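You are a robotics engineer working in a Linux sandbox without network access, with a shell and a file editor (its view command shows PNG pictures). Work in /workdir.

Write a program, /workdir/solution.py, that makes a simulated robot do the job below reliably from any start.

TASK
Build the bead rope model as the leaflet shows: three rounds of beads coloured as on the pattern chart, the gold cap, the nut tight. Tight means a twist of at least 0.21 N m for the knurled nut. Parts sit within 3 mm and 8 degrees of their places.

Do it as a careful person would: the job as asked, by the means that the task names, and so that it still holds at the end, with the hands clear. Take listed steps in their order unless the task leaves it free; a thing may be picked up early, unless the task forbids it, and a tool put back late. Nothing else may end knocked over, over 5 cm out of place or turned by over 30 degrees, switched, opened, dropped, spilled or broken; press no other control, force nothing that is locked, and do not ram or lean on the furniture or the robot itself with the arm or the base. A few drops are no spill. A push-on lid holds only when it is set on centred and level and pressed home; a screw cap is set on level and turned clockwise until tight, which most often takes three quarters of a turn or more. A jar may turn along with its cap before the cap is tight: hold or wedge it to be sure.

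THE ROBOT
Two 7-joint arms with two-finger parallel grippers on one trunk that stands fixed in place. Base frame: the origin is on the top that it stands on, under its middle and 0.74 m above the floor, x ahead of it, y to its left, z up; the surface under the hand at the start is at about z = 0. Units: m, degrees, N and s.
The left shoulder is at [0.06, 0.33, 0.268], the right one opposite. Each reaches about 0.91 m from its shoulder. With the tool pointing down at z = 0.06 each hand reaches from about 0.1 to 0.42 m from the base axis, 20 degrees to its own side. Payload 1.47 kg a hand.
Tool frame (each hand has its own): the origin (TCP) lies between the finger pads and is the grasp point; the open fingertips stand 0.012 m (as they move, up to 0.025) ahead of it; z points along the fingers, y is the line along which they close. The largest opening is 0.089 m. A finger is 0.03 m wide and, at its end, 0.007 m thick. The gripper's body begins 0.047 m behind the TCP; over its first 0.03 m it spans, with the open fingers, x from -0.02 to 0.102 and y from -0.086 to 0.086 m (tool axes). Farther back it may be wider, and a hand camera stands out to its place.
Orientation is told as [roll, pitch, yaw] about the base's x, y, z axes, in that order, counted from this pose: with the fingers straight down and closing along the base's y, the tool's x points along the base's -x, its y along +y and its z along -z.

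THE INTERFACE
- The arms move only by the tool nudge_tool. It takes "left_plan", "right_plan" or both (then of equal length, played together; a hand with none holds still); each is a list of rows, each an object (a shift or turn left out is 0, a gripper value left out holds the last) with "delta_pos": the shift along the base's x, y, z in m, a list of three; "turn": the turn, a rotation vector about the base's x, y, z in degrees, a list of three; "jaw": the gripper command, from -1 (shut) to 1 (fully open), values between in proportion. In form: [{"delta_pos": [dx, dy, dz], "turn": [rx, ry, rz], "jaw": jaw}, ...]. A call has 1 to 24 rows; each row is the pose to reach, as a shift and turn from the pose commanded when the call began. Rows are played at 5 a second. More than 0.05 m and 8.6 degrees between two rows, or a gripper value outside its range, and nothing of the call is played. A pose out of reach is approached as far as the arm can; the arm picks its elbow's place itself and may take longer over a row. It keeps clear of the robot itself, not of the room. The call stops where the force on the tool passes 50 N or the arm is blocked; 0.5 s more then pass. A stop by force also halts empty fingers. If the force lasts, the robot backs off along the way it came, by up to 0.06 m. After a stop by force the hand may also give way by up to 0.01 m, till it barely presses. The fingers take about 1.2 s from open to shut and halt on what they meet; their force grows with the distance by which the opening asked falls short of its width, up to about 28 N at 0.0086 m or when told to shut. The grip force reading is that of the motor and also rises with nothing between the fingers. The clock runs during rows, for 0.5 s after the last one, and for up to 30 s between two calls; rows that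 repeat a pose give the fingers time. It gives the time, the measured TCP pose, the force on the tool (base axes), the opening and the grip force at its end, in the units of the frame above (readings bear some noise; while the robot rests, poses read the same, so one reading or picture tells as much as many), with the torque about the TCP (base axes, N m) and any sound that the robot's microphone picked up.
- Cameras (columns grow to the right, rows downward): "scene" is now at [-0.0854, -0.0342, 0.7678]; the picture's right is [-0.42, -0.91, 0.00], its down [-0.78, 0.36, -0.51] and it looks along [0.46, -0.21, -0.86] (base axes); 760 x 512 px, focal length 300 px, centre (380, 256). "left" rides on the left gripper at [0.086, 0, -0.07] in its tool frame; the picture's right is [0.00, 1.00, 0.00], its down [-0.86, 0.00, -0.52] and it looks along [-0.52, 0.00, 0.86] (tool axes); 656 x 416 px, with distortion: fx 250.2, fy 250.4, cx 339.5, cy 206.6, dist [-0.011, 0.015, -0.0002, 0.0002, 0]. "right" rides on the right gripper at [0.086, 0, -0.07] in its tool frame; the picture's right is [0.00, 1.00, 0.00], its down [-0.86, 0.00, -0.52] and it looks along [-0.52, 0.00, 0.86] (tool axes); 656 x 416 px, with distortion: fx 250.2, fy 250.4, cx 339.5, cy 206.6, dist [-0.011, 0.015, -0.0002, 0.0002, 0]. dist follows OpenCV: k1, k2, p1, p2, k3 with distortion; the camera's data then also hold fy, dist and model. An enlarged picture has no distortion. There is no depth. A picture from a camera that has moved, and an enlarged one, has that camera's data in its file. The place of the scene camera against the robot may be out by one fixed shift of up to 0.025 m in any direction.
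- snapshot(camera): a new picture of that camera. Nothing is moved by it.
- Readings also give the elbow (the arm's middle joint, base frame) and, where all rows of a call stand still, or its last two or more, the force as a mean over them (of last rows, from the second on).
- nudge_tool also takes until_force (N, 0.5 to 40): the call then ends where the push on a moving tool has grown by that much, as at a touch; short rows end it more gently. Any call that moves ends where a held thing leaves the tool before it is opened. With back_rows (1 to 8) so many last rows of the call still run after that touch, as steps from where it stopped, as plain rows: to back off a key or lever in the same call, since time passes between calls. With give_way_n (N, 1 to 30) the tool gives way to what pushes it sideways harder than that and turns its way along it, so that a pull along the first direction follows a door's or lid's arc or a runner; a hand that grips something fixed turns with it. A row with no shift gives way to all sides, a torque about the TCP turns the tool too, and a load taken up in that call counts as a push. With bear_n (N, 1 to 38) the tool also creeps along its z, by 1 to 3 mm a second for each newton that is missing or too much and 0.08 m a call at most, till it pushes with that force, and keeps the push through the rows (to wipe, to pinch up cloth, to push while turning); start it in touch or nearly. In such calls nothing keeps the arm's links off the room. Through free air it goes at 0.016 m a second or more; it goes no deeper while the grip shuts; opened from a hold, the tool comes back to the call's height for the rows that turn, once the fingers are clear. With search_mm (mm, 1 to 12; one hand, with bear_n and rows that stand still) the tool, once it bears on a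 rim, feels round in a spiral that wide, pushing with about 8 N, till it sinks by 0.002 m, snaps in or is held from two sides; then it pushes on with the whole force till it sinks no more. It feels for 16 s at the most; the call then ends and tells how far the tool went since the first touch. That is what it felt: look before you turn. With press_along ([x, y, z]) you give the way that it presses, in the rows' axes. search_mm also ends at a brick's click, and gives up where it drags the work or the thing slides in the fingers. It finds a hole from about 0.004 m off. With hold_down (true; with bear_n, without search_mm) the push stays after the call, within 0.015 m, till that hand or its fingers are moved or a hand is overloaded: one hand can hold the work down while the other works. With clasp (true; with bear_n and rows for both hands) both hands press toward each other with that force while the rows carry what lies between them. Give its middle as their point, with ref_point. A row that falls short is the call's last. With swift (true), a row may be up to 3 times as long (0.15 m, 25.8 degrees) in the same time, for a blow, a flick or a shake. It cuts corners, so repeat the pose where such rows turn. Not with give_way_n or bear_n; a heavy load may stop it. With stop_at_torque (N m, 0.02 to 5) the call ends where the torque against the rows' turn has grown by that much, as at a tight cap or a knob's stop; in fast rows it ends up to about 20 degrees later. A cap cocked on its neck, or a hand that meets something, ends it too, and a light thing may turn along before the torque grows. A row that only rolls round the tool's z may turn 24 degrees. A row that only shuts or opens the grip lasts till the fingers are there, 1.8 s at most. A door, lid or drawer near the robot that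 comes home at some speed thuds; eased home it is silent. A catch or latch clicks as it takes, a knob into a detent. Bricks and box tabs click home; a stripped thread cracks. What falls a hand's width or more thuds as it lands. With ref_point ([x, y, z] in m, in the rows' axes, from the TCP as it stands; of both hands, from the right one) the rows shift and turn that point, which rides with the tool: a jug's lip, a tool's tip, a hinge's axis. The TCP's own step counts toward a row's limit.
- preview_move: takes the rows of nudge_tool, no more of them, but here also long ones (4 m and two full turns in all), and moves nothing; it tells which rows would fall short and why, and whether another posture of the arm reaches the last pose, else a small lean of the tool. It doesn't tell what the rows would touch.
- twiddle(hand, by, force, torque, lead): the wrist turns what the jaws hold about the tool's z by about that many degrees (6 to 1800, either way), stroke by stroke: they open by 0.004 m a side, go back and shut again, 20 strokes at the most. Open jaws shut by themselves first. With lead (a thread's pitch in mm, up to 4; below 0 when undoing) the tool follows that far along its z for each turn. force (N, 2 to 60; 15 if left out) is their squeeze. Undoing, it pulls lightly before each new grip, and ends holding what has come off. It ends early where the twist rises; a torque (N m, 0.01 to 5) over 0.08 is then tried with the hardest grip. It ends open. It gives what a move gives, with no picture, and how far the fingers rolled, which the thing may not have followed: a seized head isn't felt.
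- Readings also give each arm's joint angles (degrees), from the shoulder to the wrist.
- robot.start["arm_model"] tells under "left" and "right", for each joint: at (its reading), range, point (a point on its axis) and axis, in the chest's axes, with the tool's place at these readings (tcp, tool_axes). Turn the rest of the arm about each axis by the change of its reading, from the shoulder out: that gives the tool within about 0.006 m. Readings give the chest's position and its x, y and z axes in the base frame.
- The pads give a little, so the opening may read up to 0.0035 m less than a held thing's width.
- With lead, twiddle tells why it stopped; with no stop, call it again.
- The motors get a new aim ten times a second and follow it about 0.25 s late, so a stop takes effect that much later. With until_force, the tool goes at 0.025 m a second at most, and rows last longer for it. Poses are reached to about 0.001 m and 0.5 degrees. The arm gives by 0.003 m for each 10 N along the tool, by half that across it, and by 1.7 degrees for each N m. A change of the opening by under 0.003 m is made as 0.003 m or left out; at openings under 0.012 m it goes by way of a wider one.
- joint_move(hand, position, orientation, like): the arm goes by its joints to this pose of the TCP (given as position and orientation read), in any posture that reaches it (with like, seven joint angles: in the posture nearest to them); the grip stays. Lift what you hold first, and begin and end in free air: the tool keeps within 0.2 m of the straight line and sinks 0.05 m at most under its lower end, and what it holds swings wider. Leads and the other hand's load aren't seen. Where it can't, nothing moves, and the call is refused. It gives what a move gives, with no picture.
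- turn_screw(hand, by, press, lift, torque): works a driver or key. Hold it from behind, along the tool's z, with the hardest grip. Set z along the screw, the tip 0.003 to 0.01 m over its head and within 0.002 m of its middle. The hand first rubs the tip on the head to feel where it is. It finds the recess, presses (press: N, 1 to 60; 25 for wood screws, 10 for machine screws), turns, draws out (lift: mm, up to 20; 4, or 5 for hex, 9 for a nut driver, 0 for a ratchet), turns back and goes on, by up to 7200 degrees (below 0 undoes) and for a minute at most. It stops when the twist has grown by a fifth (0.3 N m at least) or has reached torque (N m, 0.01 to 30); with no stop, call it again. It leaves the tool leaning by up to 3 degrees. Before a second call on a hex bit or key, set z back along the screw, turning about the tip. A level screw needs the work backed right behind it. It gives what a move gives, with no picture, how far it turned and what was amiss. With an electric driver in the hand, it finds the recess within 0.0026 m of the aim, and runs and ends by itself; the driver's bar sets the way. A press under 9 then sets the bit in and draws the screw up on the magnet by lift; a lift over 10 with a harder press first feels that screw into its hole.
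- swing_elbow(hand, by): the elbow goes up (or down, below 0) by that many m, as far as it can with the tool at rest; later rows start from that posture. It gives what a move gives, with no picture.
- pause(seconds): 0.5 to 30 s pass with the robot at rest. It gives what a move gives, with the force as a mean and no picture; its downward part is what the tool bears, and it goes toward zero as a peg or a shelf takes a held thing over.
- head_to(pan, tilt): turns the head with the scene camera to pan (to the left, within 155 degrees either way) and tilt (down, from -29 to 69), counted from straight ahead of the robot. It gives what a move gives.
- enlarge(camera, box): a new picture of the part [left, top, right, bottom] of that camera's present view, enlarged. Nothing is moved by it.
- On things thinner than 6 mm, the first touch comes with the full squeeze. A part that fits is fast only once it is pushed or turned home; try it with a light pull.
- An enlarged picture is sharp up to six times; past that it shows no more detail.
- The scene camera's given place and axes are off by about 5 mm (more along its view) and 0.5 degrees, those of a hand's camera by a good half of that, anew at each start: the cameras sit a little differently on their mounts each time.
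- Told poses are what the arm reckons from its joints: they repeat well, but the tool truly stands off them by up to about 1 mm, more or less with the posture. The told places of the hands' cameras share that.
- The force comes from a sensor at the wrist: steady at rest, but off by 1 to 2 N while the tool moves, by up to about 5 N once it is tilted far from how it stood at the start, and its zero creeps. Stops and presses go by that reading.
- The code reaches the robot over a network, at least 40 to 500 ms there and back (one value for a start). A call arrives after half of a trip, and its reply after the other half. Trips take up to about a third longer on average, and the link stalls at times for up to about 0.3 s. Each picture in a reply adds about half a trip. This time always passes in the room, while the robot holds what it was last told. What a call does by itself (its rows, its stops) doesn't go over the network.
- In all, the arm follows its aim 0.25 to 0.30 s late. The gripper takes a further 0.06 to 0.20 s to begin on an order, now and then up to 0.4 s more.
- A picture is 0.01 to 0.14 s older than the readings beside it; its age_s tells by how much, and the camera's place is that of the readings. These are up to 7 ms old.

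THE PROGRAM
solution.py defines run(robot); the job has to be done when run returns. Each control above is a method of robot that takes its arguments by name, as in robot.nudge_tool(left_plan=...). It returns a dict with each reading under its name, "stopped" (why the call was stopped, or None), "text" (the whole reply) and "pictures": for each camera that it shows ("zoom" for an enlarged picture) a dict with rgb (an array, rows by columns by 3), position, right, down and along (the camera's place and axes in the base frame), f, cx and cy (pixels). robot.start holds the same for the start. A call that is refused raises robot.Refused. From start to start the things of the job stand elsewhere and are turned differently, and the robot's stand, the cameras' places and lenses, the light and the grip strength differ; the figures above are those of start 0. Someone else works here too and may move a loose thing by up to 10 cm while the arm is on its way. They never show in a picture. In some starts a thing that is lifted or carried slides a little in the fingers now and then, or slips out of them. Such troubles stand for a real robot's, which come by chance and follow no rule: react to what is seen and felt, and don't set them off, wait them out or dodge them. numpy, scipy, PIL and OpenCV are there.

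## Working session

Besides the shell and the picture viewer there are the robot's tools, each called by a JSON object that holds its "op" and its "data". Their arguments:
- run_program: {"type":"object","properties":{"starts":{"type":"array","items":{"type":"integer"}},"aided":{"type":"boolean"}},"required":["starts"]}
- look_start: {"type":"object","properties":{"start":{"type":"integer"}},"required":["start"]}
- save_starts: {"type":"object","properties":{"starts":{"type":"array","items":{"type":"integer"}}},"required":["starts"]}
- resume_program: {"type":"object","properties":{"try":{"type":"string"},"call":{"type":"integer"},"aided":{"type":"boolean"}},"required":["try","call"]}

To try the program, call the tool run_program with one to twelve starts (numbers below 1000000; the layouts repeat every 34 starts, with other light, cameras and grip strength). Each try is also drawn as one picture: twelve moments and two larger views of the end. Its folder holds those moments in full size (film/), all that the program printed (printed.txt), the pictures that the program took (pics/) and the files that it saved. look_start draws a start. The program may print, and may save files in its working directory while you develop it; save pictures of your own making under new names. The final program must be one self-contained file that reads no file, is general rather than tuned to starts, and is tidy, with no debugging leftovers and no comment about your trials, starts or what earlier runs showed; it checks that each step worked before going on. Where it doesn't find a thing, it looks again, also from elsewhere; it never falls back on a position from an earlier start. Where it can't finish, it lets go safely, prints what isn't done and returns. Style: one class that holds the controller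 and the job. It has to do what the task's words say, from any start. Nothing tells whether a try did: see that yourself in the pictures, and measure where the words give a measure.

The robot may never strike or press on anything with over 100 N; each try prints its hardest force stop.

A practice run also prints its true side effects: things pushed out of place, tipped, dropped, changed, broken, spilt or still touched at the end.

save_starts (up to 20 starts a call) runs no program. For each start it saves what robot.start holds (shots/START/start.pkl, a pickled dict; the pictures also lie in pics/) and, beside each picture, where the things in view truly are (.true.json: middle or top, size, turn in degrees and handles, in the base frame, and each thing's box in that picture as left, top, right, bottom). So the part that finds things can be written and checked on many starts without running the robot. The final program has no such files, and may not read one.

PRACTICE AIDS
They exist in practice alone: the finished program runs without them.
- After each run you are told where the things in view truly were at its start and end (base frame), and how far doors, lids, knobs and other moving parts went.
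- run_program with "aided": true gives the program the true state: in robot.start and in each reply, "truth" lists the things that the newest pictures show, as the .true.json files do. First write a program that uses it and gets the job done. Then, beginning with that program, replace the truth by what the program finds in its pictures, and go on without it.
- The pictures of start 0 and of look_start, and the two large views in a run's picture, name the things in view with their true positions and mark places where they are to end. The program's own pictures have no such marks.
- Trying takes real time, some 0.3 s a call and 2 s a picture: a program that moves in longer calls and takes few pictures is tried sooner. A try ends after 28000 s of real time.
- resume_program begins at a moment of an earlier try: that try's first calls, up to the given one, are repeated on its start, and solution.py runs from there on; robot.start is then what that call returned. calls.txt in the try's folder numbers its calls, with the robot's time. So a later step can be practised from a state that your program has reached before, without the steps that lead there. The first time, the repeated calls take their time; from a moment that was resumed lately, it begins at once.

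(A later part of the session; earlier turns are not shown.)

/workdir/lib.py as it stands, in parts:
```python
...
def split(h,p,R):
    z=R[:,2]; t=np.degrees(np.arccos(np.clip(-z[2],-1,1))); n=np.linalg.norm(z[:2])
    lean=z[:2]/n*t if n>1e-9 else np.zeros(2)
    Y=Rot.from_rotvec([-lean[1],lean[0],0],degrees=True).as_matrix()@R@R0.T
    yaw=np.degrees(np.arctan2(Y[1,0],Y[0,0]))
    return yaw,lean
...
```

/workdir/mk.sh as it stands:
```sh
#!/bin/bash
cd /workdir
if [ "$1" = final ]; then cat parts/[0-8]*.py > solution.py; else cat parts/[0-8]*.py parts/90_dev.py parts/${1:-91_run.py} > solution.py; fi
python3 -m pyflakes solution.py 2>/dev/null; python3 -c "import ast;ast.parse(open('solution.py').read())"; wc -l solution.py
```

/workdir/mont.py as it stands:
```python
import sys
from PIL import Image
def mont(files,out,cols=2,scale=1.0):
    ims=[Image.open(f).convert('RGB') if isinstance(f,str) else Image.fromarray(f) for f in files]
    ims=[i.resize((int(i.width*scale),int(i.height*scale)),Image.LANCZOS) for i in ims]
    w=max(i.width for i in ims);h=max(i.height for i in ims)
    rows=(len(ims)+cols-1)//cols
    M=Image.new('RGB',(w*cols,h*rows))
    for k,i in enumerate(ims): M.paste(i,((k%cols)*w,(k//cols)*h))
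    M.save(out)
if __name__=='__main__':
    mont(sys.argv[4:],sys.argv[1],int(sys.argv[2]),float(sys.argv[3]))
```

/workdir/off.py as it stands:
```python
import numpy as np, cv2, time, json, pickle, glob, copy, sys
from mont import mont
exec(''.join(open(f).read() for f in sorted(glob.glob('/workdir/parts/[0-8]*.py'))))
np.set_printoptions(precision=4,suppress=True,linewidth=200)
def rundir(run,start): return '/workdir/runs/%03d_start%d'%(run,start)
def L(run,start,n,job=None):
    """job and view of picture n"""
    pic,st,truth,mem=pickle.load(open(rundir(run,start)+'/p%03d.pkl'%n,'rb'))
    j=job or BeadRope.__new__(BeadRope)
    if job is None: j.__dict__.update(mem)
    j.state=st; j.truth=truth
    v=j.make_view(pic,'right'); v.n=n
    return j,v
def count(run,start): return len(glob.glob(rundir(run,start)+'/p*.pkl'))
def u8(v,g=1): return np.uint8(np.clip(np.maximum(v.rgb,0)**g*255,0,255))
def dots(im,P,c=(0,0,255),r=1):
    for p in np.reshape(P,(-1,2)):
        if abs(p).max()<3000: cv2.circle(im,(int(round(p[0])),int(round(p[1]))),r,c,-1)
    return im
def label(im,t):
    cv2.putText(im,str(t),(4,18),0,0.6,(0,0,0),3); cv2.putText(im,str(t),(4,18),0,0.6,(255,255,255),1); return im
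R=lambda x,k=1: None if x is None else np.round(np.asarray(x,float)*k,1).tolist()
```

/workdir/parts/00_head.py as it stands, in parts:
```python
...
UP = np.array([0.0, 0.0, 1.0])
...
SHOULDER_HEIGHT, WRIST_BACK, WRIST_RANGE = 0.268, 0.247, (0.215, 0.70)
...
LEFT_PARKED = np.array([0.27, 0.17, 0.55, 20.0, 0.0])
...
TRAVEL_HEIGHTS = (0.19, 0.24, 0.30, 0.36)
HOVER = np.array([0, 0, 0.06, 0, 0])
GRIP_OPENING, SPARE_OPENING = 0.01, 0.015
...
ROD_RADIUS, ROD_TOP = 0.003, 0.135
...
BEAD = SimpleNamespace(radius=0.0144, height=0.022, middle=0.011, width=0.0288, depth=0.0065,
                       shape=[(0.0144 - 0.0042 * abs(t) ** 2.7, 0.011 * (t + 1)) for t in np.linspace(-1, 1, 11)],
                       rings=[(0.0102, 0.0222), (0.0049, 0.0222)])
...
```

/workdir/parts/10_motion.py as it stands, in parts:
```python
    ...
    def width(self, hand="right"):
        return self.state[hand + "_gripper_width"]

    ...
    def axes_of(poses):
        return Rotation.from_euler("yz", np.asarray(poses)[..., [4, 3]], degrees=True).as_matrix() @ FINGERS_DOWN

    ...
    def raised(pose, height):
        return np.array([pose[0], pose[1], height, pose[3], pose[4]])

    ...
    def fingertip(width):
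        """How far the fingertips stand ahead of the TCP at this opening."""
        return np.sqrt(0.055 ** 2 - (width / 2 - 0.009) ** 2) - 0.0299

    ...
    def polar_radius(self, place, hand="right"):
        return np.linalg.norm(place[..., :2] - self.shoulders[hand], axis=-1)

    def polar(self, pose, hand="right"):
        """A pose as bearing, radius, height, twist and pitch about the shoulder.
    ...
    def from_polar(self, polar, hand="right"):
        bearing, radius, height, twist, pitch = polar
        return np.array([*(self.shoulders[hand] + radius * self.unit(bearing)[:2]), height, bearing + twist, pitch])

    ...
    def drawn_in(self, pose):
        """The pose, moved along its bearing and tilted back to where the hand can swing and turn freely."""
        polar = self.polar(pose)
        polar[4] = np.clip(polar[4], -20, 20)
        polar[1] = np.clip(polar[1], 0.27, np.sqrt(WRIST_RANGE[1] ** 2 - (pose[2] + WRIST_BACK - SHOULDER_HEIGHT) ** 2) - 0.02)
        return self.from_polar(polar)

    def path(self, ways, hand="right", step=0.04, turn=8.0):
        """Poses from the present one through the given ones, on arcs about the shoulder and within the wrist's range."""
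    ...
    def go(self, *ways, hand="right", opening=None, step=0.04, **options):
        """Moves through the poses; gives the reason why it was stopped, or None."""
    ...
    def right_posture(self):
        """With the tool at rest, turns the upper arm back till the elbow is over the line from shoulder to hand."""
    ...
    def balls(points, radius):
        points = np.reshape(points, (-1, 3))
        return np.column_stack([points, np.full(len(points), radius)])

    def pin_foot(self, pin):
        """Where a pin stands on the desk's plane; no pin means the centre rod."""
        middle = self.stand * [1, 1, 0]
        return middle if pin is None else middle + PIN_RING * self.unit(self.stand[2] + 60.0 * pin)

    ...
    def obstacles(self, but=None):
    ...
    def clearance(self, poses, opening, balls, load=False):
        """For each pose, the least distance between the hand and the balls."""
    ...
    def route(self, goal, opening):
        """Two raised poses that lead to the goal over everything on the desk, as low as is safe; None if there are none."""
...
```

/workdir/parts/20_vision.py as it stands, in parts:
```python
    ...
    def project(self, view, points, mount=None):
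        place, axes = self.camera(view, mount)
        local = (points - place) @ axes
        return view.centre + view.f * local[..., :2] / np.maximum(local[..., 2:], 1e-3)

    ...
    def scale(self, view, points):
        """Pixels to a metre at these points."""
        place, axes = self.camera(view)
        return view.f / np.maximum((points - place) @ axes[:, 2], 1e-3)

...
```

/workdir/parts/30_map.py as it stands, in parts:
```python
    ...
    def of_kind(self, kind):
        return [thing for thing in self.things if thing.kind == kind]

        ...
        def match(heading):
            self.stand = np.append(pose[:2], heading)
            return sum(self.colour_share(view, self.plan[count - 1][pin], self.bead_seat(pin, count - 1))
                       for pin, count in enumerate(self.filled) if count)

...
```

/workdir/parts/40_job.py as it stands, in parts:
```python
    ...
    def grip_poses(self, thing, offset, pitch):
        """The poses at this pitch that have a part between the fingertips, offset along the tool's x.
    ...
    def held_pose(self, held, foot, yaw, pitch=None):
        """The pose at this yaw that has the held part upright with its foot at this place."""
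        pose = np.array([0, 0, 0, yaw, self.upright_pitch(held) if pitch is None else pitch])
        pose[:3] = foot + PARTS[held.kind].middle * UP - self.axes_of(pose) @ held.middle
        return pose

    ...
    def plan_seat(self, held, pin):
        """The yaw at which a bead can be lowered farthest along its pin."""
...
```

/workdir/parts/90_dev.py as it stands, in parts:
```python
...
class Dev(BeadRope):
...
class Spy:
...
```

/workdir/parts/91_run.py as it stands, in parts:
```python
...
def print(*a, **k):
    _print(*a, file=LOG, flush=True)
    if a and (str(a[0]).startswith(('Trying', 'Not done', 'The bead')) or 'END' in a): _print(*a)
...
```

```bash
cd /workdir; for s in 7 11 17; do echo == $s; n=$(grep -n "Trying again: no" runs/024_start$s/log.txt | head -1 | cut -d: -f1); sed -n "$((n-$([ $s = 17 ] && echo 45 || echo 12))),$((n+3))p" runs/024_start$s/log.txt | cut -c1-200; done; echo == 13; n=$(grep -n "DROP nut" runs/024_start13/log.txt | cut -d: -f1); sed -n "$n,$((n+30))p" runs/024_start13/log.txt | cut -c1-200
```

```text
== 7
1149.3 c971 p205 plan_grip ('yellow', [510.2, -182.3], [209.7, 0.0], [0.2, 0.19], np.float64(-0.005))
1157.8 c979 p208 fit_resting (0.62, [0.4, 0.5], [-0.0, -0.0, 1.0])
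1164.4 c983 p208 take (0.0289, [-4.8, -0.0, 17.5])
1170.5 c988 p209 fit_held [0.76, [-4.2, 0.1, 16.8], [-1.1, 0.2], 'true', [-4.3, -0.5, 17.8], 179]
1170.5 c988 p209 fit_stand [458.6, -252.2, -46.5]
1180.8 c996 p210 fit_held [0.76, [-3.8, -0.0, 16.5], [-1.1, 0.7], 'true', [-3.5, -0.1, 18.1], 179]
1180.8 c996 p210 fit_stand [459.0, -252.5, -46.6]
1184.9 c998 p210 lower (3, [93.0, 92.3], [-0.6, -1.5, -0.6])
1188.5 c1002 p211 fit_stand [458.9, -252.2, -46.6]
1188.5 c1002 p211 seen_at (True, 'yellow', 0.5, [0.4, 0.2, 1.6], [0.4, -0.9])
1188.5 c1002 p211 confirm (True, [3, 3, 3, 2, 3, 2])
1188.5 c1002 p211 plan_grip NONE
Trying again: no pink part was found within reach
1191.1 c1004 p212 recover (3, [458.9, -252.2, -46.6])
1191.1 c1004 p212 plan_grip NONE
Trying again: no pink part was found within reach
== 11
 826.0 c686 p138 plan_grip ('pink', [325.7, -309.1], [258.9, 0.0], [0.2, 0.19], np.float64(-0.005))
 838.2 c697 p141 fit_resting (0.89, [-0.0, 0.5], [-0.7, 0.7, 0.0])
 838.2 c697 p141 take (0.0433, None)
 838.2 c697 p141 plan_grip ('pink', [326.7, -311.0], [308.5, -15.0], [0.19, 0.19], np.float64(-0.005))
 845.0 c705 p144 fit_resting (0.52, [-0.3, 0.6], [-0.7, 0.7, -0.1])
 851.5 c709 p144 take (0.0269, [-7.5, 0.0, 20.9])
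 851.5 c709 p144 plan_rest ([456.2, -496.9, 28.2], [29.1, 59.1], 80.1, [9.8, -0.3, -1.7])
 869.5 REPLY nudge_tool stopped in row 12 (right hand): the force on the tool changed by as much as was asked; the None | right_position: [0.455, -0.4967, 0.0301] / right_wrist_force: [-1.4, -1.0, 0.4
 871.9 c719 p144 put_down (7, [481.3, -251.5, -15.2])
 871.9 c719 p144 plan_grip ('pink', [440.9, -498.1], [30.3, 0.0], [0.19, 0.19], np.float64(-0.005))
 878.2 c727 p147 fit_resting (0.82, [-0.3, 0.5], [0.0, -0.0, 1.0])
 884.9 c731 p147 take (0.0269, [-5.0, 0.0, 17.5])
Trying again: no free way was found
 887.8 c733 p148 recover (6, [481.3, -251.5, -15.2])
Trying again: no free way was found
 888.9 c735 p149 recover (6, [481.3, -251.5, -15.2])
== 17
 946.8 c606 p122 plan_grip ('pink', [516.9, -337.0], [199.8, 0.0], [0.19, 0.19], np.float64(-0.005))
 954.9 c614 p125 fit_resting (0.85, [0.7, 0.6], [0.0, 1.0, 0.0])
 954.9 c614 p125 take (0.0435, None)
 954.9 c614 p125 plan_grip ('pink', [520.1, -337.1], [91.9, -15.0], [0.19, 0.19], np.float64(-0.005))
 966.3 c622 p128 fit_resting (0.78, [0.5, -0.4], [-0.0, -1.0, 0.0])
 974.8 c626 p128 take (0.0267, [-6.7, -0.0, 20.9])
 974.8 c626 p128 plan_rest ([526.8, -405.4, 27.1], [58.4, 60.4], 74.4, [9.6, 0.1, -2.7])
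 985.7 REPLY nudge_tool stopped in row 11 (right hand): the force on the tool changed by as much as was asked; the None | right_position: [0.5271, -0.4056, 0.029] / right_wrist_force: [0.1, 0.3, 1.3] 
 989.0 c633 p128 put_down (7, [517.1, -186.7, -65.3])
 989.0 c633 p128 plan_grip ('pink', [517.3, -416.8], [199.8, 0.0], [0.19, 0.19], np.float64(-0.005))
1000.6 c641 p131 fit_resting (0.84, [-0.3, -0.5], [-0.0, -0.0, 1.0])
1008.8 c645 p131 take (0.0267, [-4.7, 0.0, 17.6])
1015.3 c650 p132 fit_held [0.89, [-5.6, 0.0, 17.5], [-0.4, 0.3], 'true', [-5.1, -0.2, 17.9], 0]
1015.3 c650 p132 fit_stand [517.0, -186.5, -65.5]
1027.2 c658 p133 fit_held [0.9, [-4.9, 0.0, 17.0], [-0.9, 0.4], 'true', [-5.3, 0.2, 17.7], 0]
1027.2 c658 p133 fit_stand [517.0, -186.7, -65.4]
1036.4 c663 p133 lower (2, [82.0, 82.2], [0.2, 0.2, 0.9])
1041.2 c667 p134 fit_stand [517.2, -186.4, -65.5]
1041.2 c667 p134 seen_at (True, 'pink', 0.82, [0.5, 0.1, 2.0], [0.3, 0.4])
1041.2 c667 p134 confirm (True, [3, 2, 2, 2, 2, 2])
1041.2 c667 p134 plan_grip ('teal', [735.0, -537.5], [320.1, -10.0], [0.19, 0.19], np.float64(-0.005))
1052.6 c675 p137 fit_resting (0.85, [0.7, -0.0], [-0.0, -0.0, 1.0])
1061.4 c679 p137 take (0.0267, [5.6, -0.0, 19.6])
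1070.5 c684 p138 fit_held [0.95, [5.4, -0.1, 19.6], [-10.2, 0.4], 'true', [7.0, 0.6, 19.3], 0]
1070.5 c684 p138 fit_stand [517.1, -186.3, -65.5]
1081.0 c691 p139 fit_held [0.88, [5.5, -0.0, 19.5], [-10.3, 0.5], 'true', [6.4, 0.5, 19.1], 0]
1081.0 c691 p139 fit_stand [517.3, -186.5, -65.4]
1089.7 c696 p139 lower (4, [82.0, 81.7], [-0.1, 0.2, 1.0])
1094.3 c700 p140 fit_stand [517.2, -186.3, -65.4]
1094.3 c700 p140 seen_at (True, 'teal', 0.73, [-0.2, 0.3, -0.1], [0.3, 0.1])
1094.3 c700 p140 confirm (True, [3, 2, 3, 2, 2, 2])
1094.3 c700 p140 plan_grip ('teal', [157.4, -329.6], [170.5, -30.0], [0.19, 0.19], np.float64(-0.005))
1098.9 c704 p141 in_reach ([-0.3, 170.5, -30.0], 102.9)
1098.9 c704 p141 take (0.044, None)
1098.9 c704 p141 plan_grip ('teal', [159.1, -330.0], [199.0, -30.0], [0.19, 0.19], np.float64(-0.005))
1103.2 c708 p142 in_reach ([1.1, 199.0, -30.0], 104.3)
1103.2 c708 p142 take (0.044, None)
1103.2 c708 p142 plan_grip ('teal', [157.9, -329.1], [17.9, 50.0], [0.19, 0.19], np.float64(-0.005))
1115.0 c715 p143 in_reach ([2.7, 17.9, 50.0], 109.3)
1115.0 c715 p143 take (0.044, None)
1115.0 c715 p143 plan_grip ('teal', [157.0, -329.9], [333.2, 50.0], [0.19, 0.19], np.float64(-0.005))
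1127.2 c718 p143 right_posture ('LEFT', [80.4, -79.6, -64.5, 137.9, -44.2, 104.1, -103.6])
1127.2 c720 p144 in_reach ([-3.1, 333.2, 50.0], 107.5)
1127.2 c720 p144 take (0.044, None)
1127.2 c720 p144 plan_grip NONE
Trying again: no teal part was found within reach
1136.5 c724 p145 unwind (5, [517.2, -186.3, -65.4])
1136.5 c724 p145 recover (5, [517.2, -186.3, -65.4])
1136.5 c724 p145 plan_grip ('teal', [156.8, -330.1], [170.5, -30.0], [0.36, 0.19], np.float64(-0.005))
== 13
Trying again: TEST DROP nut nut
1274.0 c1056 p210 recover (1, [357.6, -161.4, -24.0])
1274.0 c1056 p210 plan_grip ('nut', [417.6, -83.9], [190.0, 0.0], [0.2, 0.19], 0.0)
1282.6 c1064 p213 fit_resting (0.66, [-1.3, -1.4], [-0.6, 0.5, 0.6])
1282.6 c1064 p213 take (0.0452, None)
1282.6 c1064 p213 plan_grip ('nut', [417.8, -83.5], [180.0, 2.0], [0.19, 0.19], 0.0)
1290.0 c1072 p216 fit_resting (0.64, [-3.6, -1.4], [1.0, -0.1, 0.1])
1290.0 c1072 p216 take (0.0452, None)
1290.0 c1072 p216 plan_grip ('nut', [415.1, -83.0], [209.7, 2.0], [0.19, 0.19], 0.0)
1296.2 c1080 p219 fit_resting (0.68, [0.1, -1.2], [-0.5, 0.6, 0.6])
1296.2 c1080 p219 take (0.0452, None)
1296.2 c1080 p219 plan_grip ('nut', [418.2, -83.7], [200.2, -2.0], [0.19, 0.19], 0.0)
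1302.8 c1088 p222 fit_resting (0.6, [-0.8, -1.6], [-0.6, 0.5, 0.6])
1310.1 c1092 p222 take (0.0316, [4.5, -0.0, 20.4])
1310.1 c1092 p222 plan_rest ([284.3, 53.5, 31.4], [180.0, 0.0], 6.6, [0.7, -7.6, -6.4])
1318.5 REPLY nudge_tool stopped in row 12 (right hand): the force on the tool changed by as much as was asked; the None | right_position: [0.2848, 0.0534, 0.0348] / right_wrist_force: [0.4, 0.5, 0.8] 
1321.1 c1099 p222 put_down (1, [357.6, -161.4, -24.0])
1321.1 c1099 p222 plan_grip ('nut', [287.1, 57.2], [180.0, 0.0], [0.19, 0.19], 0.0)
1326.0 c1107 p225 fit_resting (0.64, [-1.5, -1.5], [-0.5, 0.6, 0.7])
1326.0 c1107 p225 take (0.046, None)
1326.0 c1107 p225 plan_grip ('nut', [288.7, 57.9], [247.9, -15.0], [0.19, 0.19], 0.0)
1334.4 c1116 p228 fit_resting NONE
1334.4 c1116 p228 take (0.046, None)
1356.0 c1133 p234 look_round (1, [357.6, -161.4, -24.0])
1356.0 c1133 p234 plan_grip ('nut', [286.4, 58.3], [150.0, 0.0], [0.36, 0.19], 0.0)
1368.4 c1143 p237 fit_resting (0.6, [-3.8, 0.3], [-0.3, -1.0, -0.0])
1368.4 c1143 p237 take (0.0456, None)
1368.4 c1143 p237 plan_grip ('nut', [288.1, 60.3], [180.0, -2.0], [0.19, 0.19], 0.0)
1374.7 c1151 p240 fit_resting (0.58, [-3.4, -1.1], [0.8, 0.2, 0.6])
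1374.7 c1151 p240 take (0.0456, None)
1374.7 c1151 p240 plan_grip ('nut', [287.1, 58.5], [137.8, -15.0], [0.19, 0.19], 0.0)
```

```bash
cd /workdir; cat > parts/94_exp.py <<'E'
def run(robot):
    spy = Spy(robot); j = spy.job = Dev(spy)
    j.go(LEFT_PARKED, hand='left')
    why = {}
    for tw, pitches in ((180, (-20, -25, -30, -35, -40, -50)), (140, (-30, -40, -50)), (30, (30, 40, 50, 60)), (320, (40, 50, 60))):
        j.go(j.from_polar([0, 0.3, 0.24, tw, 0])); j.right_posture()
        for p in pitches:
            j.go(j.from_polar([0, 0.27, 0.19, tw, np.clip(p, -20, 20)])); j.right_posture()
            line = ''
            for r in (0.08, 0.09, 0.1, 0.11, 0.12, 0.14, 0.16):
                pose = np.array([0, 0, 0, tw, p], float)
                pose[:3] = np.array([0.06 + r, -0.33, 0.011]) - j.axes_of(pose) @ [-0.005 * np.sign(p), 0, j.fingertip(BEAD.width) - 0.005]
                poses = j.path([pose + HOVER, pose], step=0.15, turn=35)
                rows = j.rows(poses, opening=0.044)
                t = robot.preview_move(right_plan=rows)['text']
                ok = 'every row is in reach' in t
                line += ' ok ' if ok else ' -- '
                if not ok: why[(tw, p)] = (r, t[:330])
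            print('Trying', tw, p, line, why.get((tw, p), ''))
E
./mk.sh 94_exp.py; cat > t29.py <<'E'
from off import *
ims=[]
for k in [(24,13,n) for n in (213,216,219,222,225,228,237,240,243,246)]+[(21,12,143),(21,18,150)]:
    j,v=L(*k)
    th=min(j.things,key=lambda t:np.linalg.norm(t.place[:2]-j.pose()[:2]))
    c=j.project(v,th.place); r=0.024*j.scale(v,th.place)
    M=np.array([[110/r,0,110-c[0]*110/r],[0,110/r,110-c[1]*110/r]])
    t=[t for t in j.truth if 'nut' in t['name']]
    ims.append(label(cv2.warpAffine(u8(v,0.6),M,(220,220),flags=cv2.INTER_CUBIC),'%d %s'%(k[2],t and (t[0]['tilt'],t[0]['yaw']))))
    print(t)
mont(ims,'v/a.png',6,1)
E
rm -f v/a.png; python3 t29.py
```

```text
1602 solution.py
[]
[]
[]
[]
[]
[]
[]
[]
[]
[]
[]
[]
```

{"op": "run_program", "data": {"starts": [17], "aided": true}}

```text
start 17: the program ran to its end; ended at 100 s after 140 calls; force stops 0; side effects: none; picture: runs/025_start17/film.png
truly, at the start (base frame, m): pin stand middle [0.517, -0.187, 0.068], turned 55.0 degrees; pink model bead middle [0.39, -0.258, 0.011], turned 65.0 degrees; yellow model bead middle [0.593, -0.437, 0.011], turned -55.0 degrees; teal model bead middle [0.735, -0.539, 0.011], turned -36.0 degrees; pink model bead middle [0.235, -0.292, 0.011], turned -5.0 degrees; yellow model bead middle [0.434, -0.091, 0.011], turned 164.0 degrees; teal model bead middle [0.638, -0.358, 0.011], turned 81.0 degrees; teal model bead middle [0.517, -0.581, 0.011], turned -133.0 degrees; pink model bead middle [0.402, -0.374, 0.011], turned 91.0 degrees; yellow model bead middle [0.139, -0.004, 0.011], turned 104.0 degrees; teal model bead middle [0.158, -0.33, 0.011], turned 30.0 degrees; pink model bead middle [0.168, -0.184,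 0.011], turned 142.0 degrees; yellow model bead middle [0.462, -0.404, 0.011], turned -79.0 degrees; yellow model bead middle [0.629, -0.495, 0.011], turned 121.0 degrees; teal model bead middle [0.205, -0.141, 0.011], turned -69.0 degrees; pink model bead middle [0.311, -0.156, 0.011], turned 2.0 degrees
truly, at the end (base frame, m): pin stand middle [0.517, -0.187, 0.068], turned 55.0 degrees; pink model bead middle [0.39, -0.258, 0.011], turned 65.0 degrees; yellow model bead middle [0.593, -0.437, 0.011], turned -55.0 degrees; teal model bead middle [0.735, -0.539, 0.011], turned -36.0 degrees; pink model bead middle [0.235, -0.292, 0.011], turned -5.0 degrees; yellow model bead middle [0.434, -0.091, 0.011], turned 164.0 degrees; teal model bead middle [0.638, -0.358, 0.011], turned 81.0 degrees; teal model bead middle [0.517, -0.581, 0.011], turned -133.0 degrees; pink model bead middle [0.402, -0.374, 0.011], turned 91.0 degrees; yellow model bead middle [0.139, -0.004, 0.011], turned 104.0 degrees; teal model bead middle [0.158, -0.33, 0.011], turned 30.0 degrees; pink model bead middle [0.168, -0.184, 0.011], turned 142.0 degrees; yellow model bead middle [0.462, -0.404, 0.011], turned -79.0 degrees; yellow model bead middle [0.629, -0.495, 0.011], turned 121.0 degrees; teal model bead middle [0.205, -0.141, 0.011], turned -69.0 degrees; pink model bead middle [0.311, -0.156, 0.011], turned 2.0 degrees
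; another posture of the arm reaches the last pose)")
Trying 140 -40  --  --  --  --  ok  ok  ok  (0.11, "right hand would fall short: row 2, 3 (row 2: the arm would meet the robot's body; short by 0.006 m and 1.0 degrees; no clear posture reaches the last pose from here; it does with the tool turned by [-9.0, 7.0, 10.0] degrees about the base axes)")
Trying 140 -50  --  --  --  --  ok  ok  ok  (0.11, "right hand would fall short: row 3 (row 3: the arm would meet the robot's body; short by 0.061 m and 0.0 degrees; another posture of the arm reaches the last pose)")
Trying 30 30  --  --  --  --  ok  ok  ok  (0.11, "right hand would fall short: row 2, 3 (row 2: the arm would meet the robot's body; short by 0.004 m and 0.0 degrees; no clear posture reaches the last pose from here; it does with the tool turned by [-13.0, 5.0, 5.0] degrees about the base axes)")
Trying 30 40  --  --  --  ok  ok  ok  ok  (0.1, "right hand would fall short: row 2, 3 (row 2: the arm would meet the robot's body; short by 0.004 m and 0.0 degrees; no clear posture reaches the last pose from here; it does with the tool turned by [2.0, 13.0, -7.0] degrees about the base axes)")
Trying 30 50  --  --  --  ok  ok  ok  ok  (0.1, "right hand would fall short: row 3 (row 3: the arm would meet the robot's body; short by 0.06 m and 0.0 degrees; another posture of the arm reaches the last pose)")
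Trying 30 60  --  --  ok  ok  ok  ok  ok  (0.09, 'right hand would fall short: row 2, 3 (row 2: joint 7 at its end (1 is at the shoulder); short by 0.011 m and 2.0 degrees; no clear posture reaches the last pose from here; it does with the tool turned by [-1.0, 12.0, -9.0] degrees about the base axes)')
Trying 320 40  --  --  --  --  ok  ok  ok  (0.11, "right hand would fall short: row 2, 3 (row 2: the arm would meet the robot's body; short by 0.006 m and 1.0 degrees; no clear posture reaches the last pose from here; it does with the tool turned by [-9.0, 7.0, 10.0] degrees about the base axes)")
Trying 320 50  --  --  --  --  ok  ok  ok  (0.11, "right hand would fall short: row 3 (row 3: the arm would meet the robot's body; short by 0.061 m and 0.0 degrees; another posture of the arm reaches the last pose)")
Trying 320 60  --  --  --  ok  ok  ok  ok  (0.1, "right hand would fall short: row 2, 3 (row 2: the arm would meet the robot's body; short by 0.007 m and 1.0 degrees; no clear posture reaches the last pose from here; it does with the tool turned by [-6.0, 5.0, 13.0] degrees about the base axes)")
```

View /workdir/v/a.png

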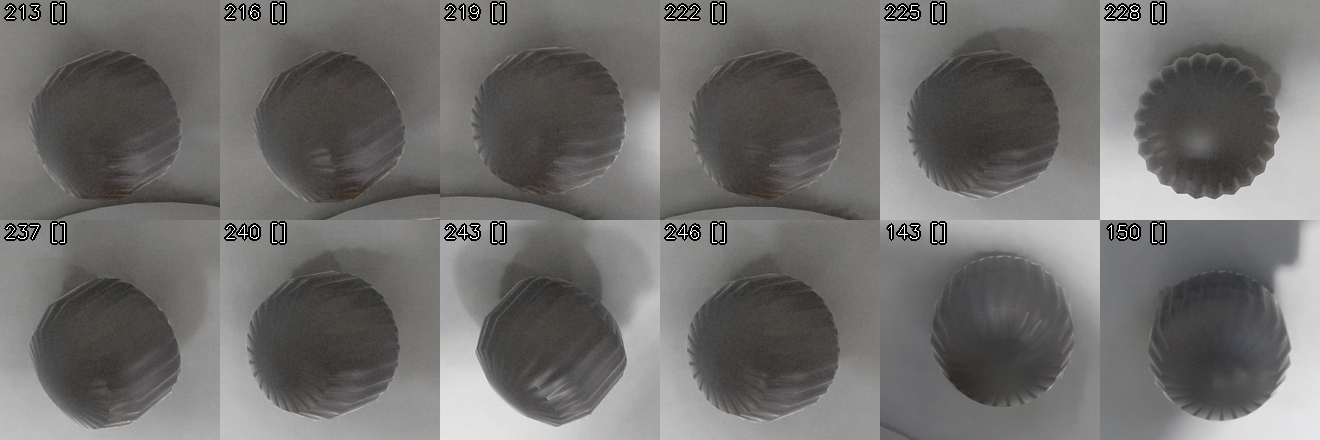

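```bash
cd /workdir; grep Trying runs/025_start17/printed.txt | cut -c1-330 | head -8; grep -n "in_reach\|-30.0\]" runs/0{18,2[0-4]}_start*/log.txt runs/018_start*/printed.txt 2>/dev/null | grep -v "024_start17" | cut -c1-170 | head -30
```

```text
Trying 180 -20  --  --  ok  ok  ok  ok  ok  (0.09, "right hand would fall short: row 3 (row 3: the arm would meet the robot's body; short by 0.043 m and 0.0 degrees; no clear posture reaches the last pose from here; it does with the tool turned by [-10.0, 11.0, 4.0] degrees about the base axes)")
Trying 180 -25  --  ok  ok  ok  ok  ok  ok  (0.08, "right hand would fall short: row 3 (row 3: the arm would meet the robot's body; short by 0.057 m and 0.0 degrees; no clear posture reaches the last pose from here; it does with the tool turned by [-10.0, 11.0, 4.0] degrees about the base axes)")
Trying 180 -30  --  ok  ok  ok  ok  ok  ok  (0.08, "right hand would fall short: row 3 (row 3: the arm would meet the robot's body; short by 0.053 m and 0.0 degrees; another posture of the arm reaches the last pose)")
Trying 180 -35  ok  ok  ok  ok  ok  ok  ok  
Trying 180 -40  ok  ok  ok  ok  ok  ok  ok  
Trying 180 -50  ok  ok  ok  ok  ok  ok  ok  
Trying 140 -30  --  --  --  --  --  ok  ok  (0.12, "right hand would fall short: row 3 (row 3: the arm would meet the robot's body; short by 0.043 m and 0.0 degrees; another posture of the arm reaches the last pose)")
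Trying 140 -40  --  --  --  --  ok  ok  ok  (0.11, "right hand would fall short: row 2, 3 (row 2: the arm would meet the robot's body; short by 0.006 m and 1.0 degrees; no clear posture reaches the last pose from here; it does with the tool turned by [-9.0, 7.0, 10.0] degrees about the base axes)")
runs/021_start10/log.txt:148: 620.1 c459 p91 plan_grip ('yellow', [132.5, -246.1], [132.1, -30.0], [0.19, 0.19], np.float64(-0.005))
runs/021_start10/log.txt:149: 628.3 c465 p92 in_reach ([47.0, 132.1, -30.0], 114.5)
runs/021_start10/log.txt:151: 628.3 c465 p92 plan_grip ('yellow', [171.8, -368.3], [141.7, -30.0], [0.19, 0.19], np.float64(-0.005))
runs/021_start10/log.txt:205: 865.2 c635 p122 plan_grip ('yellow', [129.7, -239.2], [227.9, -30.0], [0.19, 0.19], np.float64(-0.005))
runs/021_start18/log.txt:183: 861.0 c571 p115 plan_grip ('teal', [129.8, -244.1], [208.6, -30.0], [0.19, 0.19], np.float64(-0.005))
runs/024_start13/log.txt:223: 880.9 c733 p147 plan_grip ('teal', [172.5, -332.6], [208.6, -30.0], [0.19, 0.19], np.float64(-0.005))
runs/024_start13/log.txt:224: 891.4 c740 p148 in_reach ([0.0, 208.6, -30.0], 117.4)
runs/024_start13/log.txt:226: 891.4 c740 p148 plan_grip ('teal', [170.8, -330.1], [151.4, -30.0], [0.19, 0.19], np.float64(-0.005))
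runs/024_start13/log.txt:227: 894.9 c744 p149 in_reach ([-1.4, 151.4, -30.0], 115.7)
runs/024_start13/log.txt:230: 902.2 c750 p150 in_reach ([1.9, 47.9, 30.0], 115.9)
runs/024_start13/log.txt:233: 904.5 c754 p151 in_reach ([3.8, 56.2, 40.0], 116.0)
runs/024_start13/log.txt:241: 928.0 c768 p155 in_reach ([6.0, 64.6, 50.0], 119.7)
runs/024_start13/log.txt:244: 930.8 c772 p156 in_reach ([3.6, 36.3, 50.0], 120.5)
runs/018_start19/printed.txt:207: 939.6 c662 p126 plan_grip ('pink', [61.9, -231.5], [170.5, -30.0], [0.19, 0.19], np.float64(-0.005))
```

```bash
cd /workdir; cat > t30.py <<'E'
from off import *
import re
j,v=L(21,11,125)
for l in open('runs/025_start17/printed.txt'):
    m=re.match(r'Trying (\d+) (-?\d+) (.{28})',l)
    if not m: continue
    tw,p=int(m.group(1)),int(m.group(2)); res=m.group(3).split(); out=''
    for r,ok in zip((0.08, 0.09, 0.1, 0.11, 0.12, 0.14, 0.16),res):
        pose = np.array([0, 0, 0, tw, p], float)
        pose[:3] = np.array([0.06 + r, -0.33, 0.011]) - j.axes_of(pose) @ [-0.005 * np.sign(p), 0, j.fingertip(BEAD.width) - 0.005]
        B=j.balls(np.array([0.06,-0.33,0])+np.arange(0,0.3,0.02)[:,None]*UP,0.092)
        g=j.clearance([pose,pose+HOVER],0.044,B)+0.03
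        w=j.polar_radius(pose[:3]-WRIST_BACK*j.axes_of(pose)[:,2])
        out+=' %s %3.0f/%3.0f w%3.0f |'%(ok,g[0]*1e3,g[1]*1e3,w*1e3)
    print('%3d %3d'%(tw,p),out)
E
python3 t30.py
```

```text
180 -20  --   1/  1 w167 | --  11/ 11 w177 | ok  20/ 20 w187 | ok  30/ 30 w197 | ok  40/ 40 w207 | ok  55/ 55 w227 | ok  55/ 55 w247 |
180 -25  --   1/  1 w188 | ok  11/ 11 w198 | ok  20/ 20 w208 | ok  30/ 30 w218 | ok  40/ 40 w228 | ok  55/ 55 w248 | ok  55/ 55 w268 |
180 -30  --   2/  2 w209 | ok  11/ 11 w219 | ok  21/ 21 w229 | ok  31/ 31 w239 | ok  40/ 40 w249 | ok  55/ 55 w269 | ok  55/ 55 w289 |
180 -35  ok   3/  3 w229 | ok  12/ 12 w239 | ok  22/ 22 w249 | ok  31/ 31 w259 | ok  41/ 41 w269 | ok  55/ 55 w289 | ok  55/ 55 w309 |
180 -40  ok   3/  3 w248 | ok  13/ 13 w258 | ok  22/ 22 w268 | ok  32/ 32 w278 | ok  42/ 42 w288 | ok  55/ 55 w308 | ok  55/ 55 w328 |
180 -50  ok   6/  6 w281 | ok  15/ 15 w291 | ok  25/ 25 w301 | ok  34/ 34 w311 | ok  44/ 44 w321 | ok  55/ 55 w341 | ok  55/ 55 w361 |
140 -30  -- -15/-15 w197 | --  -6/ -6 w206 | --   4/  4 w216 | --  14/ 14 w225 | --  24/ 24 w234 | ok  44/ 44 w253 | ok  55/ 55 w272 |
140 -40  -- -14/-14 w235 | --  -4/ -4 w244 | --   6/  6 w253 | --  15/ 15 w262 | ok  25/ 25 w271 | ok  45/ 45 w289 | ok  55/ 55 w308 |
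140 -50  -- -12/-12 w267 | --  -2/ -2 w276 | --   7/  7 w285 | --  17/ 17 w294 | ok  27/ 27 w303 | ok  47/ 47 w321 | ok  55/ 55 w340 |
 30  30  -- -40/-40 w202 | -- -32/-32 w212 | -- -23/-23 w221 | -- -13/-13 w231 | ok  -4/ -4 w241 | ok  16/ 16 w260 | ok  35/ 35 w279 |
 30  40  -- -26/-26 w240 | -- -17/-17 w250 | --  -7/ -7 w259 | ok   3/  3 w269 | ok  13/ 13 w278 | ok  33/ 33 w297 | ok  53/ 53 w317 |
 30  50  --  -8/ -8 w273 | --   2/  2 w283 | --  11/ 11 w292 | ok  21/ 21 w302 | ok  31/ 31 w311 | ok  50/ 50 w330 | ok  55/ 55 w349 |
 30  60  --  -5/ -5 w301 | --   4/  4 w310 | ok  14/ 14 w319 | ok  24/ 24 w328 | ok  33/ 33 w338 | ok  53/ 53 w357 | ok  55/ 55 w376 |
320  40  -- -24/-24 w235 | -- -14/-14 w244 | --  -5/ -5 w253 | --   5/  5 w262 | ok  15/ 15 w271 | ok  35/ 35 w289 | ok  55/ 55 w308 |
320  50  -- -12/-12 w267 | --  -2/ -2 w276 | --   7/  7 w285 | --  17/ 17 w294 | ok  27/ 27 w303 | ok  47/ 47 w321 | ok  55/ 55 w340 |
320  60  --  -9/ -9 w294 | --   0/  0 w303 | --  10/ 10 w312 | ok  20/ 20 w321 | ok  30/ 30 w330 | ok  49/ 49 w348 | ok  55/ 55 w366 |
```

```bash
cd /workdir; cat > t31.py <<'E'
from off import *
j,v=L(24,7,212)
t=j.of_kind('pink')[0]; print(t.place,t.axis,j.pose(),j.polar(j.pose()))
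for pitch in (0,-10,10,-20,20,-30,30):
    P=j.grip_poses(t,0.005,pitch); g=j.clearance(P,BEAD.width+SPARE_OPENING,j.obstacles(but=t))
    print(pitch,[(int(round(j.polar(p)[3])),round(x*1e3), j.route(p+HOVER,0.044) is not None) for p,x in zip(P,g) if x>-0.012])
def why(j,goal,opening):
    start, balls, load = j.pose(), j.obstacles(), j.held is not None
    print('ends',j.clearance(np.array([start, goal]), opening, balls, load))
    for h in TRAVEL_HEIGHTS:
        ways=[j.drawn_in(j.raised(p,max(h,p[2]))) for p in (start,goal)]
        P=j.path([*ways,goal],step=0.02); g=j.clearance(P,opening,balls,load); k=g.argmin()
        gb=[j.clearance(P[k:k+1],opening,b[None],load)[0] for b in balls]
        print(h,g.min().round(4),k,len(P),j.polar(P[k]),P[k],balls[np.argmin(gb)])
P=j.grip_poses(t,0.005,-10); why(j,P[len(P)//2]+HOVER,0.044)
j,v=L(24,11,148)
yaw=j.plan_seat(j.held,2); print(j.held,j.filled,j.polar(j.pose()))
why(j,j.held_pose(j.held, j.pin_foot(2) + (ROD_TOP + 0.025) * UP, yaw),j.width())
E
python3 t31.py; grep -c . runs/024_start19/log.txt; grep -n "look_round\|DROP" runs/024_start19/log.txt | head -12
```

```text
[ 0.165  -0.4855  0.012 ] [0. 0. 1.] [  0.4325  -0.2253   0.2002 -46.1     -1.5   ] [ 15.6993   0.3869   0.2002 298.2007  -1.5   ]
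0 []
-10 [(190, -6, False), (200, 6, False), (210, 16, False), (220, 19, False), (230, 19, False)]
10 [(20, 6, False), (30, 16, False), (40, 9, False), (50, 1, False)]
-20 [(200, -11, False), (210, 9, False), (220, 19, False), (230, 22, False), (239, 23, False), (249, 25, False), (259, 25, False)]
20 [(20, -11, False), (30, 9, False), (40, 19, False), (50, 12, False), (59, 9, False), (69, 4, False), (79, 3, False)]
-30 [(209, -4, False), (219, 18, False), (229, 23, False), (239, 25, False), (248, 25, False), (258, 25, False), (268, 25, False)]
30 [(29, -4, False), (39, 18, False), (49, 23, False), (59, 21, False), (68, 20, False), (78, 19, False), (88, 19, False)]
ends [ 0.025  -0.0186]
0.19 -0.04 24 33 [-53.0945   0.2747   0.1904 184.728   -9.66  ] [  0.2249  -0.5496   0.1904 131.6335  -9.66  ] [ 0.2191 -0.6253  0.32    0.04  ]
0.24 -0.04 25 36 [-53.0945   0.2747   0.24   184.728   -9.66  ] [  0.2249  -0.5496   0.24   131.6335  -9.66  ] [ 0.2191 -0.6253  0.32    0.04  ]
0.3 -0.04 28 42 [-53.0945   0.2747   0.3    184.728   -9.66  ] [  0.2249  -0.5496   0.3    131.6335  -9.66  ] [ 0.2191 -0.6253  0.38    0.04  ]
0.36 -0.04 31 48 [-53.0945   0.2747   0.36   184.728   -9.66  ] [  0.2249  -0.5496   0.36   131.6335  -9.66  ] [ 0.2191 -0.6253  0.44    0.04  ]
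namespace(kind='pink', middle=array([-0.005 ,  0.    ,  0.0175]), axis=array([-0.0058, -0.0053, -1.    ])) [3, 2, 2, 2, 2, 2] [-23.8619   0.4163   0.1999  30.0619   0.    ]
ends [0.0167 0.025 ]
0.19 0.0113 3 37 [-20.4738   0.4172   0.1991  50.5508  -0.0284] [ 0.4509 -0.4759  0.1991 30.0771 -0.0284] [ 0.3511 -0.5976  0.32    0.04  ]
0.24 0.0113 5 41 [-20.4738   0.4172   0.24    50.5508  -0.0284] [ 0.4509 -0.4759  0.24   30.0771 -0.0284] [ 0.3511 -0.5976  0.32    0.04  ]
0.3 0.0113 8 47 [-20.4738   0.4172   0.3     50.5508  -0.0284] [ 0.4509 -0.4759  0.3    30.0771 -0.0284] [ 0.3511 -0.5976  0.38    0.04  ]
0.36 0.0113 11 53 [-20.4738   0.4172   0.36    50.5508  -0.0284] [ 0.4509 -0.4759  0.36   30.0771 -0.0284] [ 0.3511 -0.5976  0.44    0.04  ]
401
6:  61.6 c43 p15 look_round (20, [402.8, -61.3, -49.4])
23:Trying again: TEST DROP teal 1
25: 164.2 c115 p31 look_round (19, [402.5, -61.2, -49.4])
52:Trying again: TEST DROP yellow 3
92:Trying again: TEST DROP teal 6
94: 568.7 c399 p93 look_round (13, [402.7, -61.2, -49.4])
139:Trying again: TEST DROP pink 9
141: 865.4 c608 p145 look_round (10, [402.9, -61.4, -49.7])
208:Trying again: TEST DROP pink 13
210:1248.6 c876 p208 look_round (6, [402.7, -61.0, -49.4])
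249:1499.1 c1051 p255 look_round (4, [403.0, -61.4, -49.6])
260:1619.6 c1140 p286 look_round (4, [402.9, -61.4, -49.4])
```

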